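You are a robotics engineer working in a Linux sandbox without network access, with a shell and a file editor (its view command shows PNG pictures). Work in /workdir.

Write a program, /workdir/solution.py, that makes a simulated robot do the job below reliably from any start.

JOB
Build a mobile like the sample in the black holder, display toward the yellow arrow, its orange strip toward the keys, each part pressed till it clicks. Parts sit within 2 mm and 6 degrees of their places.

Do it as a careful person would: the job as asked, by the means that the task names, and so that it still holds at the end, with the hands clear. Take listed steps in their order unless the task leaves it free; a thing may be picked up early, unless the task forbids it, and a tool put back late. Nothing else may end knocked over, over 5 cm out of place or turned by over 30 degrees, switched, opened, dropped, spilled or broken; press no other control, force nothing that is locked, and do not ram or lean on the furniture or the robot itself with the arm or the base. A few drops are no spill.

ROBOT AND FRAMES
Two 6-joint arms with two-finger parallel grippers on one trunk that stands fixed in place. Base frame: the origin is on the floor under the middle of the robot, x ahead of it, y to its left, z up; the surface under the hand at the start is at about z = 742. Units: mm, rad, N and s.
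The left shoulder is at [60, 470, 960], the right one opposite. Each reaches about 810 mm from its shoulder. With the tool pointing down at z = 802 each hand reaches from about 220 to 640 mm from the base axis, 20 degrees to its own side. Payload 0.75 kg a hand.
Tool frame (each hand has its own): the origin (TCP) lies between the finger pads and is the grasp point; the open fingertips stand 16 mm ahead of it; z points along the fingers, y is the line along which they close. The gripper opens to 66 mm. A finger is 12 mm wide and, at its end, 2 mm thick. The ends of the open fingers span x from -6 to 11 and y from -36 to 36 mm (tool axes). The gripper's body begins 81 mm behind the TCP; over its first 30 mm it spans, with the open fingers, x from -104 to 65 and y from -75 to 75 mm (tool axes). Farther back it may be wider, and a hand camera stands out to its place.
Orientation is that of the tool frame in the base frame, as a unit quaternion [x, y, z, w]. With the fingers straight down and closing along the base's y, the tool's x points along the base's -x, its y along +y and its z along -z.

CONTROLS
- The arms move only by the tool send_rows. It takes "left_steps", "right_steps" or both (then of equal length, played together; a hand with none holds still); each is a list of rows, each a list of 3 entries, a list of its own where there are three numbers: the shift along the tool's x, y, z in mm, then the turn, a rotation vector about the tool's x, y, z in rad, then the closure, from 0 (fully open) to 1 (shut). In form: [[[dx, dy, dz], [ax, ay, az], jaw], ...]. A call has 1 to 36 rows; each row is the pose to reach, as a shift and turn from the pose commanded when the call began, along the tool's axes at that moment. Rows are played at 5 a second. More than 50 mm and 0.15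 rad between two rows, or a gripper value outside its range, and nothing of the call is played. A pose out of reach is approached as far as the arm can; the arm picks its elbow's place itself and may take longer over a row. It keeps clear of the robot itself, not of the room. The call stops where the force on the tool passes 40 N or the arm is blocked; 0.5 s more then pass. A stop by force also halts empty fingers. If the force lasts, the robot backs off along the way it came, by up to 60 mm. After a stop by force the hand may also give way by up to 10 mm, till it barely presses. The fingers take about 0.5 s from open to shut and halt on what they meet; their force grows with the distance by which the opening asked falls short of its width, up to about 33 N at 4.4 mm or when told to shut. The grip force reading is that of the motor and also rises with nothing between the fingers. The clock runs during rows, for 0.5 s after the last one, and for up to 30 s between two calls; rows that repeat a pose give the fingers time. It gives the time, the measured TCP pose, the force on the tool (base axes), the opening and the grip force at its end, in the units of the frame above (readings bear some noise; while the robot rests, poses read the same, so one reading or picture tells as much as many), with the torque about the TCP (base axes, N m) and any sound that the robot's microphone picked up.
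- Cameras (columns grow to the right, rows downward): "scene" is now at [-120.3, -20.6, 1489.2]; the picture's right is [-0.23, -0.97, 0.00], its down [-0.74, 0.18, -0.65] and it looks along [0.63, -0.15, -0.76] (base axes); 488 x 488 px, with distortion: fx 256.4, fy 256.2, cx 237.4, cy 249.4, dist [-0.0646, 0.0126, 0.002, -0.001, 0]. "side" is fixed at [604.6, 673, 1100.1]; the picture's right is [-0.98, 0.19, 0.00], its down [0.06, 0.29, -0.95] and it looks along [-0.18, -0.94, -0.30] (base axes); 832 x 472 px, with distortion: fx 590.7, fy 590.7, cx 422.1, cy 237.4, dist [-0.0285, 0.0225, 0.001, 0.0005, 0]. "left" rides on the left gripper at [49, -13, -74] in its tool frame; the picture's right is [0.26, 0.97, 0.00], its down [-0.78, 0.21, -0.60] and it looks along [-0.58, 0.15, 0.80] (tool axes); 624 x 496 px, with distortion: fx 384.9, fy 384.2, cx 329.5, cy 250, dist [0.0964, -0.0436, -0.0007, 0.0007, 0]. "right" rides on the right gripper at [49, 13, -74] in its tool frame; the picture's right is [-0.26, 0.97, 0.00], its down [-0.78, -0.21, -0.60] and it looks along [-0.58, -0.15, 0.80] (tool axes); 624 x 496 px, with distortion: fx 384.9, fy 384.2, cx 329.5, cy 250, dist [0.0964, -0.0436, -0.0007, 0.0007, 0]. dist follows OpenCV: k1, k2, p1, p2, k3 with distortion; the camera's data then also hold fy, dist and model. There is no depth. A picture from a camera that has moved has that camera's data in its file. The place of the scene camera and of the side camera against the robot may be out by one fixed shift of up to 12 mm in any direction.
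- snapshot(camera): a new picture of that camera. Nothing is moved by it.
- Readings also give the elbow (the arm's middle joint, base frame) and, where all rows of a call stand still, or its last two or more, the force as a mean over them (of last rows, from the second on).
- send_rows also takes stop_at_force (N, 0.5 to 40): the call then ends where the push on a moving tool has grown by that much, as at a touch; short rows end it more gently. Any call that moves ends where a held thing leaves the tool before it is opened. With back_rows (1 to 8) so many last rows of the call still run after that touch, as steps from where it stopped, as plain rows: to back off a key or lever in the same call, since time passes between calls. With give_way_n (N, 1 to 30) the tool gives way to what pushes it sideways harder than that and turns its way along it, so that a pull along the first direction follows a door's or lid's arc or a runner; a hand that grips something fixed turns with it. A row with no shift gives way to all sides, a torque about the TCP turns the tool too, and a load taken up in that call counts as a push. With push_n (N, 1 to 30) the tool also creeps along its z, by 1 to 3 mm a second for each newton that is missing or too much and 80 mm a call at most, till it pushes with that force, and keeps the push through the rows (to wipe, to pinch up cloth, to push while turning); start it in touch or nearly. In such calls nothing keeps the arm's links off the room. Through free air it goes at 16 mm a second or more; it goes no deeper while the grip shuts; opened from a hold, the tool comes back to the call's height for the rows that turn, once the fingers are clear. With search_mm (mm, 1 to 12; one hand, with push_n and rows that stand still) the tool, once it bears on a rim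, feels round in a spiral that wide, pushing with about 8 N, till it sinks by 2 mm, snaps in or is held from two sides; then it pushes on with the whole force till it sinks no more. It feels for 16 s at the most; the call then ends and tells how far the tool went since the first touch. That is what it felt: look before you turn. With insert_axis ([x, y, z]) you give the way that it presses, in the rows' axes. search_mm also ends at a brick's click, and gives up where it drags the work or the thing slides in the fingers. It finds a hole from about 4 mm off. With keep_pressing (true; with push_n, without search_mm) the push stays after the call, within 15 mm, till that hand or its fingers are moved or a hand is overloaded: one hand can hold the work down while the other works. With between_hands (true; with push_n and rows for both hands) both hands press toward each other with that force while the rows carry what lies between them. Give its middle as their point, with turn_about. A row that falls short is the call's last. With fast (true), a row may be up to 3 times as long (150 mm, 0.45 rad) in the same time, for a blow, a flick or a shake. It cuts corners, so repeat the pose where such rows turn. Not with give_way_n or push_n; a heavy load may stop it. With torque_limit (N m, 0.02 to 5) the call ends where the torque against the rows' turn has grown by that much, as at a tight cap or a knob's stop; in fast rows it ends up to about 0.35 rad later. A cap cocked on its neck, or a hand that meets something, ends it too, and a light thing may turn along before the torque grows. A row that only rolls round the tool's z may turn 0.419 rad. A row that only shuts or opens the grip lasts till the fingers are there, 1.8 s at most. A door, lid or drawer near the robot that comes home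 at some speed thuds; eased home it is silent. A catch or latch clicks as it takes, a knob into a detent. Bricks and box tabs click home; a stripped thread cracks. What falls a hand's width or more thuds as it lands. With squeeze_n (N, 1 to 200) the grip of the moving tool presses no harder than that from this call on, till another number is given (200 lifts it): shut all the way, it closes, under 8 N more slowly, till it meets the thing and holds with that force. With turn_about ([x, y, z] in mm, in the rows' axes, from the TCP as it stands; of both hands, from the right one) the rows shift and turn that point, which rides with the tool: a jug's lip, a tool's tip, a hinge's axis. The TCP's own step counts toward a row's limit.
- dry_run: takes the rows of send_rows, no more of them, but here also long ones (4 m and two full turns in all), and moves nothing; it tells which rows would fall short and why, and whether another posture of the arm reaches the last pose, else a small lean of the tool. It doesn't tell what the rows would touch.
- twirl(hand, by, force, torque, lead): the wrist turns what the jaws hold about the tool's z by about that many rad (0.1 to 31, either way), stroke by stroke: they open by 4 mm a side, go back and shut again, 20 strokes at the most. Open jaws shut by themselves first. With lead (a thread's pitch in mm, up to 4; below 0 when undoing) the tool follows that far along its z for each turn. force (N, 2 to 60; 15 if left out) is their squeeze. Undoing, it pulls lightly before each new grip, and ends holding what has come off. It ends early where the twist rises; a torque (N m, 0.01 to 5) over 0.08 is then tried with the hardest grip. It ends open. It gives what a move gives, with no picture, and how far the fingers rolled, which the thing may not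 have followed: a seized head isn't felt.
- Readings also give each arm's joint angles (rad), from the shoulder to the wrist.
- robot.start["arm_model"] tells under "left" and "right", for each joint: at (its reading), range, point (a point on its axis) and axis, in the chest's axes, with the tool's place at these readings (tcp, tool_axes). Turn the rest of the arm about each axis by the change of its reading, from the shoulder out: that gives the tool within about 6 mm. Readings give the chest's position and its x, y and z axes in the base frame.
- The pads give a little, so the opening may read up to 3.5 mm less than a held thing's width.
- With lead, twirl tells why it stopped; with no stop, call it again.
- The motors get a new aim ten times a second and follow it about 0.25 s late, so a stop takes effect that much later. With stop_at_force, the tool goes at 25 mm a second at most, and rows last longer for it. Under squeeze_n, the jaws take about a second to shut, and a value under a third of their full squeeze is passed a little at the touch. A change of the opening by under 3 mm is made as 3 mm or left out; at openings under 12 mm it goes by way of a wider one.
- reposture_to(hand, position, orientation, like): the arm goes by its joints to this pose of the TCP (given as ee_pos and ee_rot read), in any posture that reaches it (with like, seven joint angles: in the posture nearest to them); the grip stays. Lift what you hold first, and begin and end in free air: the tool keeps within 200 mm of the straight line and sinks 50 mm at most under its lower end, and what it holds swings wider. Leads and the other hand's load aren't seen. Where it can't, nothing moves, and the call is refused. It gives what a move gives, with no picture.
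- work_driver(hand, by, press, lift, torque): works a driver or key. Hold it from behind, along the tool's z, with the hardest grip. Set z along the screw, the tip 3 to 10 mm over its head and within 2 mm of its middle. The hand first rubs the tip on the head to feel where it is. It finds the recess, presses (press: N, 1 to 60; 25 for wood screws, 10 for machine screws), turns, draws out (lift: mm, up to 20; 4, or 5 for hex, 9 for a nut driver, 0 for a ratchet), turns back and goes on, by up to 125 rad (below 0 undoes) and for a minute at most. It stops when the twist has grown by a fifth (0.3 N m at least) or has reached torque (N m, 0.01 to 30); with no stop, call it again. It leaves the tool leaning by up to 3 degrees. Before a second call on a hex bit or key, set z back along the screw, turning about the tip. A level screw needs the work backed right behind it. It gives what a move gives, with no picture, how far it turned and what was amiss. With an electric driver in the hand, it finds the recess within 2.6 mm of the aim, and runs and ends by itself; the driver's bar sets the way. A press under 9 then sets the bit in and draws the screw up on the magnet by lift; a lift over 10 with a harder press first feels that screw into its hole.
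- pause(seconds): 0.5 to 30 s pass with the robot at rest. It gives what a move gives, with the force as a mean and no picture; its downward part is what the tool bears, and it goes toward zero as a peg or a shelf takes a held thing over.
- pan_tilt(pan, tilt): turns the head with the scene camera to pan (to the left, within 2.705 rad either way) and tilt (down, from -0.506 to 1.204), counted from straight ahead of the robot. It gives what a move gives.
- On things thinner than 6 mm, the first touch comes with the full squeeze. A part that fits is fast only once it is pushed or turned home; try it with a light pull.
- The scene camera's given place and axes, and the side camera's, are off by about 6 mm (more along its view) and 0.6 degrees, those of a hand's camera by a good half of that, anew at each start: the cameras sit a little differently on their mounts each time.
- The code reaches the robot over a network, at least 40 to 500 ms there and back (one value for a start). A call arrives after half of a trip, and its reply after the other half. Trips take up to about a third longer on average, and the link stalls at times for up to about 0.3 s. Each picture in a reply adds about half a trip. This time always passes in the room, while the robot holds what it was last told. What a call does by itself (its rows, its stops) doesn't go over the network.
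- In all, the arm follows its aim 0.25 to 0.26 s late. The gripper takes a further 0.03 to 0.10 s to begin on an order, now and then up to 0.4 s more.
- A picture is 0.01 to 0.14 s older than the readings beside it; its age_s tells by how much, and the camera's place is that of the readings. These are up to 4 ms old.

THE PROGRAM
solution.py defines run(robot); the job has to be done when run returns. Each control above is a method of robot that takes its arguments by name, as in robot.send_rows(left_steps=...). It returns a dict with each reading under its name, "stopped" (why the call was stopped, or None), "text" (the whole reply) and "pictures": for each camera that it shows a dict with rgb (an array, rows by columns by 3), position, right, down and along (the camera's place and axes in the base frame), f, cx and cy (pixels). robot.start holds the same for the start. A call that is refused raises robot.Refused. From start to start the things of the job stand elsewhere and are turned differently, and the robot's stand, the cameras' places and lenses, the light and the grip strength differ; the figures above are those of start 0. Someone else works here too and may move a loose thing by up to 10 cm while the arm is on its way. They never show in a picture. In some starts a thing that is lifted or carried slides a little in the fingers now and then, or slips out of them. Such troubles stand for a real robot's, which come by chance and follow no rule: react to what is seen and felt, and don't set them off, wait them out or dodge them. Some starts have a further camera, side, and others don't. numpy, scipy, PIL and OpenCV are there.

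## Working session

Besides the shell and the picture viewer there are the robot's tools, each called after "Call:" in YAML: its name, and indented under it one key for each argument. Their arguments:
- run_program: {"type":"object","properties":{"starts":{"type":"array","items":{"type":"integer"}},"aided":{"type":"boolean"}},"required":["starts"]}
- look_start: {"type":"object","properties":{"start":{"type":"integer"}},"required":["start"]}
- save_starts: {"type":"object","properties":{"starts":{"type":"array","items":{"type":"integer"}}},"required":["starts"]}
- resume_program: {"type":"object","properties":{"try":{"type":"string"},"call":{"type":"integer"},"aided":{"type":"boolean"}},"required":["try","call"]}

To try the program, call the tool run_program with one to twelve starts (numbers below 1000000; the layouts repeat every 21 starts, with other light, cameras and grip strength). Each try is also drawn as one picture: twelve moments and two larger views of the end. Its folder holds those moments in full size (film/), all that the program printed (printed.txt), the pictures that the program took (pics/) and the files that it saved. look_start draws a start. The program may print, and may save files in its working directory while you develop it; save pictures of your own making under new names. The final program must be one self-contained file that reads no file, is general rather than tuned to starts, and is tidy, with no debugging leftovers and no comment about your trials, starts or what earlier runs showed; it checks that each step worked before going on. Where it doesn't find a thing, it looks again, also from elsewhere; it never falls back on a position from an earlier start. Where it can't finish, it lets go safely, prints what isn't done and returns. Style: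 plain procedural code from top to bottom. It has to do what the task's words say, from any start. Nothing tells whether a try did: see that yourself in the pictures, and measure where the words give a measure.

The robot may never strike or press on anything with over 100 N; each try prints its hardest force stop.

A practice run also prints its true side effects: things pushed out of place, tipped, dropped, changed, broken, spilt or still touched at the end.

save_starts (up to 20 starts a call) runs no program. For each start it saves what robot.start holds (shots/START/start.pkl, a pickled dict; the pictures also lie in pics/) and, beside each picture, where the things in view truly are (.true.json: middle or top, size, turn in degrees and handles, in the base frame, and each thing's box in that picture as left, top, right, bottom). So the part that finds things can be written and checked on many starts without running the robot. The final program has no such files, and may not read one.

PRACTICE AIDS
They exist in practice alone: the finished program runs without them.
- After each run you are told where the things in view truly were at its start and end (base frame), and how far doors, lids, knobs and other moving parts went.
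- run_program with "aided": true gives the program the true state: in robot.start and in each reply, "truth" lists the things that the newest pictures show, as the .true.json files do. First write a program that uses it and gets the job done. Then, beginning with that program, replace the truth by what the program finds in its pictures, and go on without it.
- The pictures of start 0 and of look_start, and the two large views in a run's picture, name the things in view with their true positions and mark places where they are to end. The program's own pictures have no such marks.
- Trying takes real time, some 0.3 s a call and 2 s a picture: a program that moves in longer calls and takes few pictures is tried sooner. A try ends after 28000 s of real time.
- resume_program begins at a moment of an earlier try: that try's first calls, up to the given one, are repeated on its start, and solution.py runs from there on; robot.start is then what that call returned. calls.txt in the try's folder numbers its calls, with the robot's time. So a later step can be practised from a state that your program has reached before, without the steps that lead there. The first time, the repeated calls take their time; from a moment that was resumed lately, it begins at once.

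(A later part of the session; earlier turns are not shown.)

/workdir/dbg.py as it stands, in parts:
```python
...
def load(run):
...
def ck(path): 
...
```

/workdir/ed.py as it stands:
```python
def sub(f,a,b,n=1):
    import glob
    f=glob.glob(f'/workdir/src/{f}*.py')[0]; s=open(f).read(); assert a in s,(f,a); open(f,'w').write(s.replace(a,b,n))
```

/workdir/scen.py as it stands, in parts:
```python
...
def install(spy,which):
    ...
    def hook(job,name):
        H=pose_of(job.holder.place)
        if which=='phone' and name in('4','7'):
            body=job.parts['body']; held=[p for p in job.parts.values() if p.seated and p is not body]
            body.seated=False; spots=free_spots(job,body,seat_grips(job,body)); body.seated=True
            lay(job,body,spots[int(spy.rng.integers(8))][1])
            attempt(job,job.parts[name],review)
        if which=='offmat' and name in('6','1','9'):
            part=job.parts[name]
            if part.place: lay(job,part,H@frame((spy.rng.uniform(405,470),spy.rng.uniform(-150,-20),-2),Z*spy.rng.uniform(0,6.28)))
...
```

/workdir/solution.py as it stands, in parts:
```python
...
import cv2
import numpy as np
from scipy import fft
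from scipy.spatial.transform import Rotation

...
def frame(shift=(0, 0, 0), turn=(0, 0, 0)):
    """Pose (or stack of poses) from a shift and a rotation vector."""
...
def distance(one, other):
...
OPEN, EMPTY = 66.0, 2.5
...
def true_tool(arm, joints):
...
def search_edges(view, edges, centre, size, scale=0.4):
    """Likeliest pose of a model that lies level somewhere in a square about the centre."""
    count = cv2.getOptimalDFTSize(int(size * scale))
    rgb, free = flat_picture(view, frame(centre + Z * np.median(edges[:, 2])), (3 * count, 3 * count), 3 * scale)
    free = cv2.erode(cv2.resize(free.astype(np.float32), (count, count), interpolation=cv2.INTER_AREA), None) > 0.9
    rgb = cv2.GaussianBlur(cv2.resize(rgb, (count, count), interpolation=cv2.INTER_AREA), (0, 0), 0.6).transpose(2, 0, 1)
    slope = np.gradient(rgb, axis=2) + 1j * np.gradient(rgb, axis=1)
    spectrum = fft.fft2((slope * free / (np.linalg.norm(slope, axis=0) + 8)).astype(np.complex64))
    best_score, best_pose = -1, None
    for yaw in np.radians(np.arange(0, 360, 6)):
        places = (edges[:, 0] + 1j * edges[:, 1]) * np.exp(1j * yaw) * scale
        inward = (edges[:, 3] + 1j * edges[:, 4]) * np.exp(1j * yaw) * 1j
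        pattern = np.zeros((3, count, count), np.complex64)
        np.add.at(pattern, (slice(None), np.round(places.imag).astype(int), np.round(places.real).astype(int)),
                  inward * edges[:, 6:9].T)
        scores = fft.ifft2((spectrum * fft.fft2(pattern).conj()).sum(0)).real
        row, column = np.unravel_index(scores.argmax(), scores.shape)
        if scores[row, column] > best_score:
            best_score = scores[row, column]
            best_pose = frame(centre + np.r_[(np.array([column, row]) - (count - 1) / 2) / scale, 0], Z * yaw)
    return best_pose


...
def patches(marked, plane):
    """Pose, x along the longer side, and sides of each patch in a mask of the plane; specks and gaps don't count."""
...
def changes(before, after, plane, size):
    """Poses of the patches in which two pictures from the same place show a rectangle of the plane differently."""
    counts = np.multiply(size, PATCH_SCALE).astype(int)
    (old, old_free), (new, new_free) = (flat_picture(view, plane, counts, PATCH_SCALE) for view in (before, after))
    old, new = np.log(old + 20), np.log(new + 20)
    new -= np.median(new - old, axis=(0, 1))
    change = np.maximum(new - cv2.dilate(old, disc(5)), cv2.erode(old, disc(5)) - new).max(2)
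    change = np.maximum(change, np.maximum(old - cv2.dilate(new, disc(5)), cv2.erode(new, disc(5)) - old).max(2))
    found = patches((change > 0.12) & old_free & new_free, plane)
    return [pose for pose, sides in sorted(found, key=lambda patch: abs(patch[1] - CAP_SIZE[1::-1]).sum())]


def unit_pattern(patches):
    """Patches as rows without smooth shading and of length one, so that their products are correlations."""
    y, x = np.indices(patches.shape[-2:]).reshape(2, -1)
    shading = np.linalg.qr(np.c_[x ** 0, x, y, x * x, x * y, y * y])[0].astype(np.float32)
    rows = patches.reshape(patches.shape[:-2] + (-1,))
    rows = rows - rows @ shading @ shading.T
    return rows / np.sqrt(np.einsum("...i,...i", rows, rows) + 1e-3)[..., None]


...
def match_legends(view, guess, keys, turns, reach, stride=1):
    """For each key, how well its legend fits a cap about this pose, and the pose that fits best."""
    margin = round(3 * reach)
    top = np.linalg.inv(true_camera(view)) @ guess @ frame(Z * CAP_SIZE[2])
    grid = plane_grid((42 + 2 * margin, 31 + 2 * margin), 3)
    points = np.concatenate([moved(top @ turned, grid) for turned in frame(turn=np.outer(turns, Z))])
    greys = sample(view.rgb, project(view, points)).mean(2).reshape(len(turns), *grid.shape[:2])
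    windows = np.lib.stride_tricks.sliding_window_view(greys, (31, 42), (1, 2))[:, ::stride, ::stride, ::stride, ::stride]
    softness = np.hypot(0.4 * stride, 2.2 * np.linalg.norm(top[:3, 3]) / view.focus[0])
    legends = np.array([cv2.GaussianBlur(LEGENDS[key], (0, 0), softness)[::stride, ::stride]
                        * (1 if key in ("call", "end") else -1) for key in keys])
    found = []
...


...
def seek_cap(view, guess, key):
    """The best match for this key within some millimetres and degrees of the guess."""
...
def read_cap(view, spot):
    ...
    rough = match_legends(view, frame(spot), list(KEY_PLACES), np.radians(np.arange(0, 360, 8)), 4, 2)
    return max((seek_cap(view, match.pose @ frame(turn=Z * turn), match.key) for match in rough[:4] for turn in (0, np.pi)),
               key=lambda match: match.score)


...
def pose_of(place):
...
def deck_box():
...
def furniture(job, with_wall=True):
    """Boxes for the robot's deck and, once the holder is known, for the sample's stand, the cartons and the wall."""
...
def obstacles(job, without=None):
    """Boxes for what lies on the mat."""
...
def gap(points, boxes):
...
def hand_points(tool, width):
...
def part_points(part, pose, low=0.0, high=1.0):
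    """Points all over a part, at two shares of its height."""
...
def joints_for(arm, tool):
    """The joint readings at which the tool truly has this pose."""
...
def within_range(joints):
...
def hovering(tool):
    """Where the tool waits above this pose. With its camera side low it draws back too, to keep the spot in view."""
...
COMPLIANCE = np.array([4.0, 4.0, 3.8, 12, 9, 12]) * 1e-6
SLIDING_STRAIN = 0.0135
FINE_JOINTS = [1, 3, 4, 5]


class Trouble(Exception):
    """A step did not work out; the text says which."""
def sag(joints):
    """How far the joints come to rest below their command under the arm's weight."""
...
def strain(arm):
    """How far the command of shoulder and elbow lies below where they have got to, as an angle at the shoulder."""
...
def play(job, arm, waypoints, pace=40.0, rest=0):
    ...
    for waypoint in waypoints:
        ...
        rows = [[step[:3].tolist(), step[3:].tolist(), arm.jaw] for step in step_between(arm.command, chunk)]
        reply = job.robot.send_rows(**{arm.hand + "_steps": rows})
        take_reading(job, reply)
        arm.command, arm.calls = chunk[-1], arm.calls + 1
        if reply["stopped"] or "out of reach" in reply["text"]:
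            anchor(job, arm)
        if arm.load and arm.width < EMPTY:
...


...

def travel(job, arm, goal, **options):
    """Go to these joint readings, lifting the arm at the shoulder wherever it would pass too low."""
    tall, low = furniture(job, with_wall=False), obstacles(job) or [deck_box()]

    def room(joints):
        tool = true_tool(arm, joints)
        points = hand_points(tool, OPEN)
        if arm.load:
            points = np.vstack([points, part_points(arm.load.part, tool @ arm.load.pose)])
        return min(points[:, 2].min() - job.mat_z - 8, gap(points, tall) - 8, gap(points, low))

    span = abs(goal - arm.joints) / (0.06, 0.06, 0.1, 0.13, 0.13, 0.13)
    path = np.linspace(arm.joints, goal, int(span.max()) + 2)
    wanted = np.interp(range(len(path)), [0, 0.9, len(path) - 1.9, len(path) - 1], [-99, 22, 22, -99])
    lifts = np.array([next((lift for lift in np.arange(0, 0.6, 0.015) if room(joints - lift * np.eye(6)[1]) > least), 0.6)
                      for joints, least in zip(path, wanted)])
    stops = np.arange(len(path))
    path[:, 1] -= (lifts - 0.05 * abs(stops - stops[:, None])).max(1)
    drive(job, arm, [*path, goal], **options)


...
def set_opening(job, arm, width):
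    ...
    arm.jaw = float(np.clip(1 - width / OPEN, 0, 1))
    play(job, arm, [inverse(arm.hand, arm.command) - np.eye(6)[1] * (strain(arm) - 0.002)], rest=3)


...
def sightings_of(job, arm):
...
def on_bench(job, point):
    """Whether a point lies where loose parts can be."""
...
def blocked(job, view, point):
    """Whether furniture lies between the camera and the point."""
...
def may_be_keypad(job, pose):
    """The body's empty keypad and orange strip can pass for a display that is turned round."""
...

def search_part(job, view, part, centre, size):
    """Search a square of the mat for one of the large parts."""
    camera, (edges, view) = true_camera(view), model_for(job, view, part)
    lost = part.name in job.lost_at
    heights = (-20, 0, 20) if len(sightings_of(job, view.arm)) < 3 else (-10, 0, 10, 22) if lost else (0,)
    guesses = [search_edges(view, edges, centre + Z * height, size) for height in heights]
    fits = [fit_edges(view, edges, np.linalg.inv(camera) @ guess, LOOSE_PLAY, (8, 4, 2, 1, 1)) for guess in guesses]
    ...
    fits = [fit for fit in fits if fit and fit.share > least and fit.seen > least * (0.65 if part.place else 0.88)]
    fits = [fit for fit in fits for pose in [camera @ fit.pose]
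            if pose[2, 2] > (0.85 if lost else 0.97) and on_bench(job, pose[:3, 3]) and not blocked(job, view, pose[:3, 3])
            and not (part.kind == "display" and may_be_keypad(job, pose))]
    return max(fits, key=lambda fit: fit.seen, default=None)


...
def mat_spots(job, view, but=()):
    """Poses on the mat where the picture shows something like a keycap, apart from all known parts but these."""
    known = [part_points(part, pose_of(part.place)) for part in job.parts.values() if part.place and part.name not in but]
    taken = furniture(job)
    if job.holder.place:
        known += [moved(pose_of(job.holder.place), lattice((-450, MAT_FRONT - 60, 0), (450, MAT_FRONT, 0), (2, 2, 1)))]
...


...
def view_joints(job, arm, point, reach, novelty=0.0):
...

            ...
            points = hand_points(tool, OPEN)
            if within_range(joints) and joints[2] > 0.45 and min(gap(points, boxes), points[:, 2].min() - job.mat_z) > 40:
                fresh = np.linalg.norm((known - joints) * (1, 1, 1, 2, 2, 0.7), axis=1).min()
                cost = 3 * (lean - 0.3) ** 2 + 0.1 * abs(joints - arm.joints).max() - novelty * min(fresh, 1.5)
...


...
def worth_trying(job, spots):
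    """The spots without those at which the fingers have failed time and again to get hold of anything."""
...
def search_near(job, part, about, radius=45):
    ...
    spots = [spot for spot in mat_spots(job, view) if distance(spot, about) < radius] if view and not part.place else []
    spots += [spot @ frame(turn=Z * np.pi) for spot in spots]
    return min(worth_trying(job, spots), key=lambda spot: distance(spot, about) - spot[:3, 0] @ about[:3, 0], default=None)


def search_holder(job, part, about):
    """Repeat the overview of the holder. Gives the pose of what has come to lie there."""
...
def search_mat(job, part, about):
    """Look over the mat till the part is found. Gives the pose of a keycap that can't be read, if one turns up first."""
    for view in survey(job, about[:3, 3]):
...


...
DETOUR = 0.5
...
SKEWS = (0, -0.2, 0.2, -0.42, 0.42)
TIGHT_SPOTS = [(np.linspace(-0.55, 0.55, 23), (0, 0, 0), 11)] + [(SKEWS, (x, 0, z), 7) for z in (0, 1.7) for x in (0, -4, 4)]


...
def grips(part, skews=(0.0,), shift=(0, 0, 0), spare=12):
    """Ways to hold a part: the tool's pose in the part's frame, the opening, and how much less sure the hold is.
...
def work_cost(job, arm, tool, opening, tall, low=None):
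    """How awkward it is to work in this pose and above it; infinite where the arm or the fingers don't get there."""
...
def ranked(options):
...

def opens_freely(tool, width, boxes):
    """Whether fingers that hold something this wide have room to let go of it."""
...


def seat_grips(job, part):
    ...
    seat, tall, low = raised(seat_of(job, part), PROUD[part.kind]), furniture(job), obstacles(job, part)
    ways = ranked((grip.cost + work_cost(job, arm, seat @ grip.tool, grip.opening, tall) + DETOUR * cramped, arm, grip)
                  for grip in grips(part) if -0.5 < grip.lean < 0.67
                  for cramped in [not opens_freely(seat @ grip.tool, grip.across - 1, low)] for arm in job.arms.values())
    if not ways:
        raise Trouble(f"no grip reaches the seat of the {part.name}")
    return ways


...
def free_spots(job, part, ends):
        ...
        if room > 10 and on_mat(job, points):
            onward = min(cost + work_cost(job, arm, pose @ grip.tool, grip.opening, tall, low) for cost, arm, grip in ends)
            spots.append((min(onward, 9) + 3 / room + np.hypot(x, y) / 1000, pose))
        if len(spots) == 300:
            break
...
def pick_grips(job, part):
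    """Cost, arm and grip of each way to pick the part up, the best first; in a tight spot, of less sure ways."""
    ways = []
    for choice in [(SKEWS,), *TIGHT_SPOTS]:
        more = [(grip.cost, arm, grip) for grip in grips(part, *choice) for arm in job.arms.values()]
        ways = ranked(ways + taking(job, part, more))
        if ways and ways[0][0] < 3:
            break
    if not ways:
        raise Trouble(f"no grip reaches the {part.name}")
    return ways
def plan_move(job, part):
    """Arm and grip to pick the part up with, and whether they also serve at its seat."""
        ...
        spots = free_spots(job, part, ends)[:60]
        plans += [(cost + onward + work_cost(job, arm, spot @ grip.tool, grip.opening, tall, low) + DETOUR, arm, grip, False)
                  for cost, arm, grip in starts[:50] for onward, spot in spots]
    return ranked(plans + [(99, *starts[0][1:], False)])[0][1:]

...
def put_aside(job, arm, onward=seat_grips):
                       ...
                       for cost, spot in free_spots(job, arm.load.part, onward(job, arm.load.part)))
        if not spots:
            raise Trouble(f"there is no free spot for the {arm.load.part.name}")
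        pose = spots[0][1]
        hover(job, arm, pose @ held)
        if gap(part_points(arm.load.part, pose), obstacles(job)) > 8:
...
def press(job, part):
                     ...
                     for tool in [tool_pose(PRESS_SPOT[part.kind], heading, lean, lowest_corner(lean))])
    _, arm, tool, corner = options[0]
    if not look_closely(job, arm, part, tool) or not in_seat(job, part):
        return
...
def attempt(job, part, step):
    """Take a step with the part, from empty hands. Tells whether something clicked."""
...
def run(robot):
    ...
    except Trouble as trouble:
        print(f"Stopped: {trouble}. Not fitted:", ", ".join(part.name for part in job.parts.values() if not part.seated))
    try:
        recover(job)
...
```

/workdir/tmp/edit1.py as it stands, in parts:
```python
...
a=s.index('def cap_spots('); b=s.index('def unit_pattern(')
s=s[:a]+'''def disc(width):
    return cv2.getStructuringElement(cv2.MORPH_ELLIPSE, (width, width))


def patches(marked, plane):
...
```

```bash
cd /workdir; cat > e1.py <<'E'
from ed import sub
sub('c','''    rgb = cv2.GaussianBlur(cv2.resize(rgb, (count, count), interpolation=cv2.INTER_AREA), (0, 0), 0.6).transpose(2, 0, 1)
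''','''    rgb = cv2.resize(rgb, (count, count), interpolation=cv2.INTER_AREA)
    rgb = cv2.GaussianBlur(rgb, (0, 0), 0.6).transpose(2, 0, 1)
''')
sub('c','''    windows = np.lib.stride_tricks.sliding_window_view(greys, (31, 42), (1, 2))[:, ::stride, ::stride, ::stride, ::stride]
''','''    windows = sliding_window_view(greys, (31, 42), (1, 2))[:, ::stride, ::stride, ::stride, ::stride]
''')
sub('a','import numpy as np\n','import numpy as np\nfrom numpy.lib.stride_tricks import sliding_window_view\n')
sub('c','''    return max((seek_cap(view, match.pose @ frame(turn=Z * turn), match.key) for match in rough[:4] for turn in (0, np.pi)),
               key=lambda match: match.score)
''','''    fine = [seek_cap(view, match.pose @ frame(turn=Z * turn), match.key) for match in rough[:4] for turn in (0, np.pi)]
    return max(fine, key=lambda match: match.score)
''')
sub('c','''def unit_pattern(patches):
    """Patches as rows without smooth shading and of length one, so that their products are correlations."""
    y, x = np.indices(patches.shape[-2:]).reshape(2, -1)
    shading = np.linalg.qr(np.c_[x ** 0, x, y, x * x, x * y, y * y])[0].astype(np.float32)
    rows = patches.reshape(patches.shape[:-2] + (-1,))''','''def unit_pattern(images):
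    """Small images as rows without smooth shading and of length one, so that their products are correlations."""
    y, x = np.indices(images.shape[-2:]).reshape(2, -1)
    shading = np.linalg.qr(np.c_[x ** 0, x, y, x * x, x * y, y * y])[0].astype(np.float32)
    rows = images.reshape(images.shape[:-2] + (-1,))''')
sub('e','''def travel(job, arm, goal, **options):
    """Go to these joint readings, lifting the arm at the shoulder wherever it would pass too low."""
    tall, low = furniture(job, with_wall=False), obstacles(job) or [deck_box()]

    def room(joints):
        tool = true_tool(arm, joints)
        points = hand_points(tool, OPEN)
        if arm.load:
            points = np.vstack([points, part_points(arm.load.part, tool @ arm.load.pose)])
        return min(points[:, 2].min() - job.mat_z - 8, gap(points, tall) - 8, gap(points, low))

    span = abs(goal - arm.joints) / (0.06, 0.06, 0.1, 0.13, 0.13, 0.13)
    path = np.linspace(arm.joints, goal, int(span.max()) + 2)
    wanted = np.interp(range(len(path)), [0, 0.9, len(path) - 1.9, len(path) - 1], [-99, 22, 22, -99])
    lifts = np.array([next((lift for lift in np.arange(0, 0.6, 0.015) if room(joints - lift * np.eye(6)[1]) > least), 0.6)
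                      for joints, least in zip(path, wanted)])
    stops = np.arange(len(path))
''','''def lift_needed(job, arm, joints):
    """How far the shoulder has to rise from these joint readings for the hand and its load to pass over everything."""
    tall, low = furniture(job, with_wall=False), obstacles(job) or [deck_box()]
    for lift in np.arange(0, 0.61, 0.015):
        tool = true_tool(arm, joints - lift * AT_SHOULDER)
        points = hand_points(tool, OPEN)
        if arm.load:
            points = np.vstack([points, part_points(arm.load.part, tool @ arm.load.pose)])
        if min(points[:, 2].min() - job.mat_z, gap(points, tall)) > 30 and gap(points, low) > 22:
            break
    return lift


def travel(job, arm, goal, **options):
    """Go to these joint readings, lifting the arm at the shoulder wherever it would pass too low."""
    span = abs(goal - arm.joints) / (0.06, 0.06, 0.1, 0.13, 0.13, 0.13)
    path = np.linspace(arm.joints, goal, int(span.max()) + 2)
    lifts = np.array([0] + [lift_needed(job, arm, joints) for joints in path[1:-1]] + [0])
    stops = np.arange(len(path))
''')
sub('e','FINE_JOINTS = [1, 3, 4, 5]\n','FINE_JOINTS = [1, 3, 4, 5]\nAT_SHOULDER = np.eye(6)[1]\n')
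sub('e','- np.eye(6)[1] * (strain(arm) - 0.002)','- AT_SHOULDER * (strain(arm) - 0.002)')
sub('e','''        reply = job.robot.send_rows(**{arm.hand + "_steps": rows})
''','''        try:
            reply = job.robot.send_rows(**{arm.hand + "_steps": rows})
        except job.robot.Refused as refusal:
            raise Trouble(f"a move of the {arm.hand} arm was refused: {refusal}") from None
''')
sub('f','''    fits = [fit for fit in fits for pose in [camera @ fit.pose]
            if pose[2, 2] > (0.85 if lost else 0.97) and on_bench(job, pose[:3, 3]) and not blocked(job, view, pose[:3, 3])
            and not (part.kind == "display" and may_be_keypad(job, pose))]
''','''    fits = [fit for fit in fits if may_lie_at(job, view, part, camera @ fit.pose)]
''')
sub('f','''def search_part(job, view, part, centre, size):''','''def may_lie_at(job, view, part, pose):
    """Whether a large part can lie and be seen in this pose. Only one that was lost can be tilted."""
    level = pose[2, 2] > (0.85 if part.name in job.lost_at else 0.97)
    return (level and on_bench(job, pose[:3, 3]) and not blocked(job, view, pose[:3, 3])
            and not (part.kind == "display" and may_be_keypad(job, pose)))


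def search_part(job, view, part, centre, size):''')
sub('f','''    lost = part.name in job.lost_at
    heights = (-20, 0, 20) if len(sightings_of(job, view.arm)) < 3 else (-10, 0, 10, 22) if lost else (0,)
''','''    heights = (-10, 0, 10, 22) if part.name in job.lost_at else (0,)
    if len(sightings_of(job, view.arm)) < 3:
        heights = (-20, 0, 20)
''')
sub('f','''    known = [part_points(part, pose_of(part.place)) for part in job.parts.values() if part.place and part.name not in but]
''','''    known = [part_points(part, pose_of(part.place)) for part in job.parts.values()
             if part.place and part.name not in but]
''')
sub('f','''            if within_range(joints) and joints[2] > 0.45 and min(gap(points, boxes), points[:, 2].min() - job.mat_z) > 40:
''','''            room = min(gap(points, boxes), points[:, 2].min() - job.mat_z)
            if within_range(joints) and joints[2] > 0.45 and room > 40:
''')
sub('f','''    spots += [spot @ frame(turn=Z * np.pi) for spot in spots]
    return min(worth_trying(job, spots), key=lambda spot: distance(spot, about) - spot[:3, 0] @ about[:3, 0], default=None)
''','''    spots = [spot @ frame(turn=Z * turn) for spot in worth_trying(job, spots) for turn in (0, np.pi)]
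    return min(spots, key=lambda spot: distance(spot, about) - spot[:3, 0] @ about[:3, 0], default=None)
''')
sub('f','''"""Look over the mat till the part is found. Gives the pose of a keycap that can't be read, if one turns up first."""''','''"""Look over the mat till the part is found, or a keycap that can't be read. Gives the pose of that one."""''')
sub('g','''TIGHT_SPOTS = [(np.linspace(-0.55, 0.55, 23), (0, 0, 0), 11)] + [(SKEWS, (x, 0, z), 7) for z in (0, 1.7) for x in (0, -4, 4)]
''','''TIGHT_GRIPS = ([(np.linspace(-0.55, 0.55, 23), (0, 0, 0), 11)]
               + [(SKEWS, (x, 0, z), 7) for z in (0, 1.7) for x in (0, -4, 4)])
''')
sub('g','*TIGHT_SPOTS','*TIGHT_GRIPS')
sub('g','''    ways = ranked((grip.cost + work_cost(job, arm, seat @ grip.tool, grip.opening, tall) + DETOUR * cramped, arm, grip)
                  for grip in grips(part) if -0.5 < grip.lean < 0.67
                  for cramped in [not opens_freely(seat @ grip.tool, grip.across - 1, low)] for arm in job.arms.values())
    if not ways:
        raise Trouble(f"no grip reaches the seat of the {part.name}")
    return ways
''','''    ways = []
    for grip in grips(part):
        if -0.5 < grip.lean < 0.67:
            tool = seat @ grip.tool
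            cost = grip.cost + DETOUR * (not opens_freely(tool, grip.across - 1, low))
            ways += [(cost + work_cost(job, arm, tool, grip.opening, tall), arm, grip) for arm in job.arms.values()]
    return required(ranked(ways), f"no grip reaches the seat of the {part.name}")
''')
sub('g','''def opens_freely(''','''def required(options, complaint):
    if not options:
        raise Trouble(complaint)
    return options


def opens_freely(''')
sub('g','''            onward = min(cost + work_cost(job, arm, pose @ grip.tool, grip.opening, tall, low) for cost, arm, grip in ends)
''','''            onward = min(cost + work_cost(job, arm, pose @ grip.tool, grip.opening, tall, low)
                         for cost, arm, grip in ends)
''')
sub('g','''    if not ways:
        raise Trouble(f"no grip reaches the {part.name}")
    return ways
''','''    return required(ways, f"no grip reaches the {part.name}")
''')
sub('g','''        plans += [(cost + onward + work_cost(job, arm, spot @ grip.tool, grip.opening, tall, low) + DETOUR, arm, grip, False)
                  for cost, arm, grip in starts[:50] for onward, spot in spots]
''','''        plans += [(cost + onward + work_cost(job, arm, spot @ grip.tool, grip.opening, tall, low) + DETOUR,
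                   arm, grip, False) for cost, arm, grip in starts[:50] for onward, spot in spots]
''')
sub('g','''        if not spots:
            raise Trouble(f"there is no free spot for the {arm.load.part.name}")
        pose = spots[0][1]
''','''        _, pose = required(spots, f"there is no free spot for the {arm.load.part.name}")[0]
''')
sub('g','''    _, arm, tool, corner = options[0]
''','''    _, arm, tool, corner = required(options, f"no hand can press the {part.name}")[0]
''')
sub('g','''        print(f"Stopped: {trouble}. Not fitted:", ", ".join(part.name for part in job.parts.values() if not part.seated))
''','''        missing = ", ".join(part.name for part in job.parts.values() if not part.seated)
        print(f"Stopped: {trouble}. Not fitted: {missing}")
''')
E
PYTHONPATH=. python e1.py; python build.py final; awk 'length>120{print FNR": "$0}' solution.py; cat > lint.py <<'E'
import ast,sys,builtins,re
src=open('/workdir/solution.py').read(); tree=ast.parse(src)
top=set()
for n in tree.body:
    if isinstance(n,(ast.FunctionDef,ast.ClassDef)): top.add(n.name)
    else:
        for m in ast.walk(n):
            if isinstance(m,ast.Name) and isinstance(m.ctx,ast.Store): top.add(m.id)
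            if isinstance(m,ast.alias): top.add((m.asname or m.name).split('.')[0])
used={m.id for m in ast.walk(tree) if isinstance(m,ast.Name) and isinstance(m.ctx,ast.Load)}
print('unused top:',sorted(top-used))
for f in tree.body:
    if isinstance(f,ast.FunctionDef):
        st={m.id for m in ast.walk(f) if isinstance(m,ast.Name) and isinstance(m.ctx,ast.Store)}|{m.arg for m in ast.walk(f) if isinstance(m,ast.arg)}|{m.name for m in ast.walk(f) if isinstance(m,(ast.ExceptHandler,ast.FunctionDef)) and m is not f and m.name}
        ld={m.id for m in ast.walk(f) if isinstance(m,ast.Name) and isinstance(m.ctx,ast.Load)}
        if ld-st-top-set(dir(builtins)): print(f.name,'undefined',ld-st-top-set(dir(builtins)))
        if st-ld-{'_'}: print(f.name,'unused',st-ld-{'_'})
        sh=st&{n.name for n in tree.body if isinstance(n,ast.FunctionDef)}
        if sh: print(f.name,'shadows',sh)
E
python lint.py
```

```text
unused top: ['_', 'run']
fit_edges shadows {'play'}
changes unused {'sides'}
new_place shadows {'play'}
search_holder unused {'about'}
unsettle shadows {'play'}
```

```bash
cd /workdir; sed -i -E 's/\bplay\(job, ?arm/send_path(job, arm/' src/*.py scen.py; cat > e1.py <<'E'
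from ed import sub
sub('c','return [pose for pose, sides in sorted(found','return [pose for pose, _ in sorted(found')
s=open('scen.py').read()
s=s.replace("            attempt(job,job.parts[name],review)","            if body.place: attempt(job,job.parts[name],review)\n            else: body.seated=False; job.overview=None; print('  [scenario] body lost')")
open('scen.py','w').write(s)
E
PYTHONPATH=. python e1.py; python build.py final; awk 'length>120{print FNR": "$0}' solution.py; python lint.py; cat > t78.py <<'E'
# offline smoke test of planning and travel with a fake robot
from rp import *
job=ck('028_start121/ck_call.pkl')
class Fake:
    class Refused(Exception): pass
    def note(s,*a): pass
job.robot=Fake()
sol.send_path=lambda job,arm,w,**k: print('path',len(w),np.round([q[1] for q in w],2))
for n in ('call','2','cover'):
    t=time.time(); a,g,d=plan_move(job,job.parts[n]); print(n,a.hand,d,g.heading,g.lean,time.time()-t)
    travel(job,a,joints_for(a,hovering(pose_of(job.parts[n].place)@g.tool)))
E
OPENBLAS_NUM_THREADS=1 python t78.py
```

```text
855:     send_path(job, arm, [arm.joints - sag(arm.joints) + slack + COMPLIANCE * torques * force for force in forces], rest=1)
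unused top: ['_', 'run']
search_holder unused {'about'}
call right False 0.0 0.3490658503988659 6.291966676712036
path 23 [-1.61 -1.61 -1.55 -1.49 -1.43 -1.38 -1.32 -1.26 -1.21 -1.15 -1.1  -1.04 -0.98 -0.93 -0.87 -0.81 -0.76 -0.7  -0.64 -0.59 -0.53 -0.47 -0.48]
2 left True 1.5707963267948966 0.3490658503988659 7.6643967628479
path 28 [-0.86 -0.86 -0.83 -0.8  -0.78 -0.76 -0.74 -0.72 -0.7  -0.68 -0.66 -0.64 -0.62 -0.6  -0.58 -0.56 -0.54 -0.52 -0.5  -0.48 -0.46 -0.44 -0.42 -0.4  -0.38 -0.37 -0.34 -0.35]
cover left True 4.71238898038469 0.13962634015954636 1.4787046909332275
path 23 [-0.86 -0.86 -0.88 -0.89 -0.9  -0.92 -0.93 -0.94 -0.96 -0.97 -0.98 -1.   -1.01 -1.02 -1.04 -1.05 -1.06 -1.08 -1.09 -1.1  -1.12 -1.13 -1.12]
```

```bash
cd /workdir; cat > e1.py <<'E'
from ed import sub
sub('e','''    send_path(job, arm, [arm.joints - sag(arm.joints) + slack + COMPLIANCE * torques * force for force in forces], rest=1)
''','''    touching = arm.joints - sag(arm.joints) + slack
    send_path(job, arm, [touching + COMPLIANCE * torques * force for force in forces], rest=1)
''')
sub('f','def search_holder(job, part, about):','def search_holder(job, part, _):')
E
PYTHONPATH=. python e1.py; python build.py final; python lint.py; SCEN="offmat phone none" INJECT=0.12 python build.py; cat solution.py
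```

```text
unused top: ['_', 'run']
import sys
sys.path.insert(0,'/workdir')
import sol, harness
def run(robot):
    spy=harness.Spy(robot,None,0.12)
    kinds=['offmat', 'phone', 'none']
    if kinds:
        import scen; scen.install(spy,kinds[int(spy.rng.integers(len(kinds)))])
    try: sol.run(spy)
    finally: spy.save()
```

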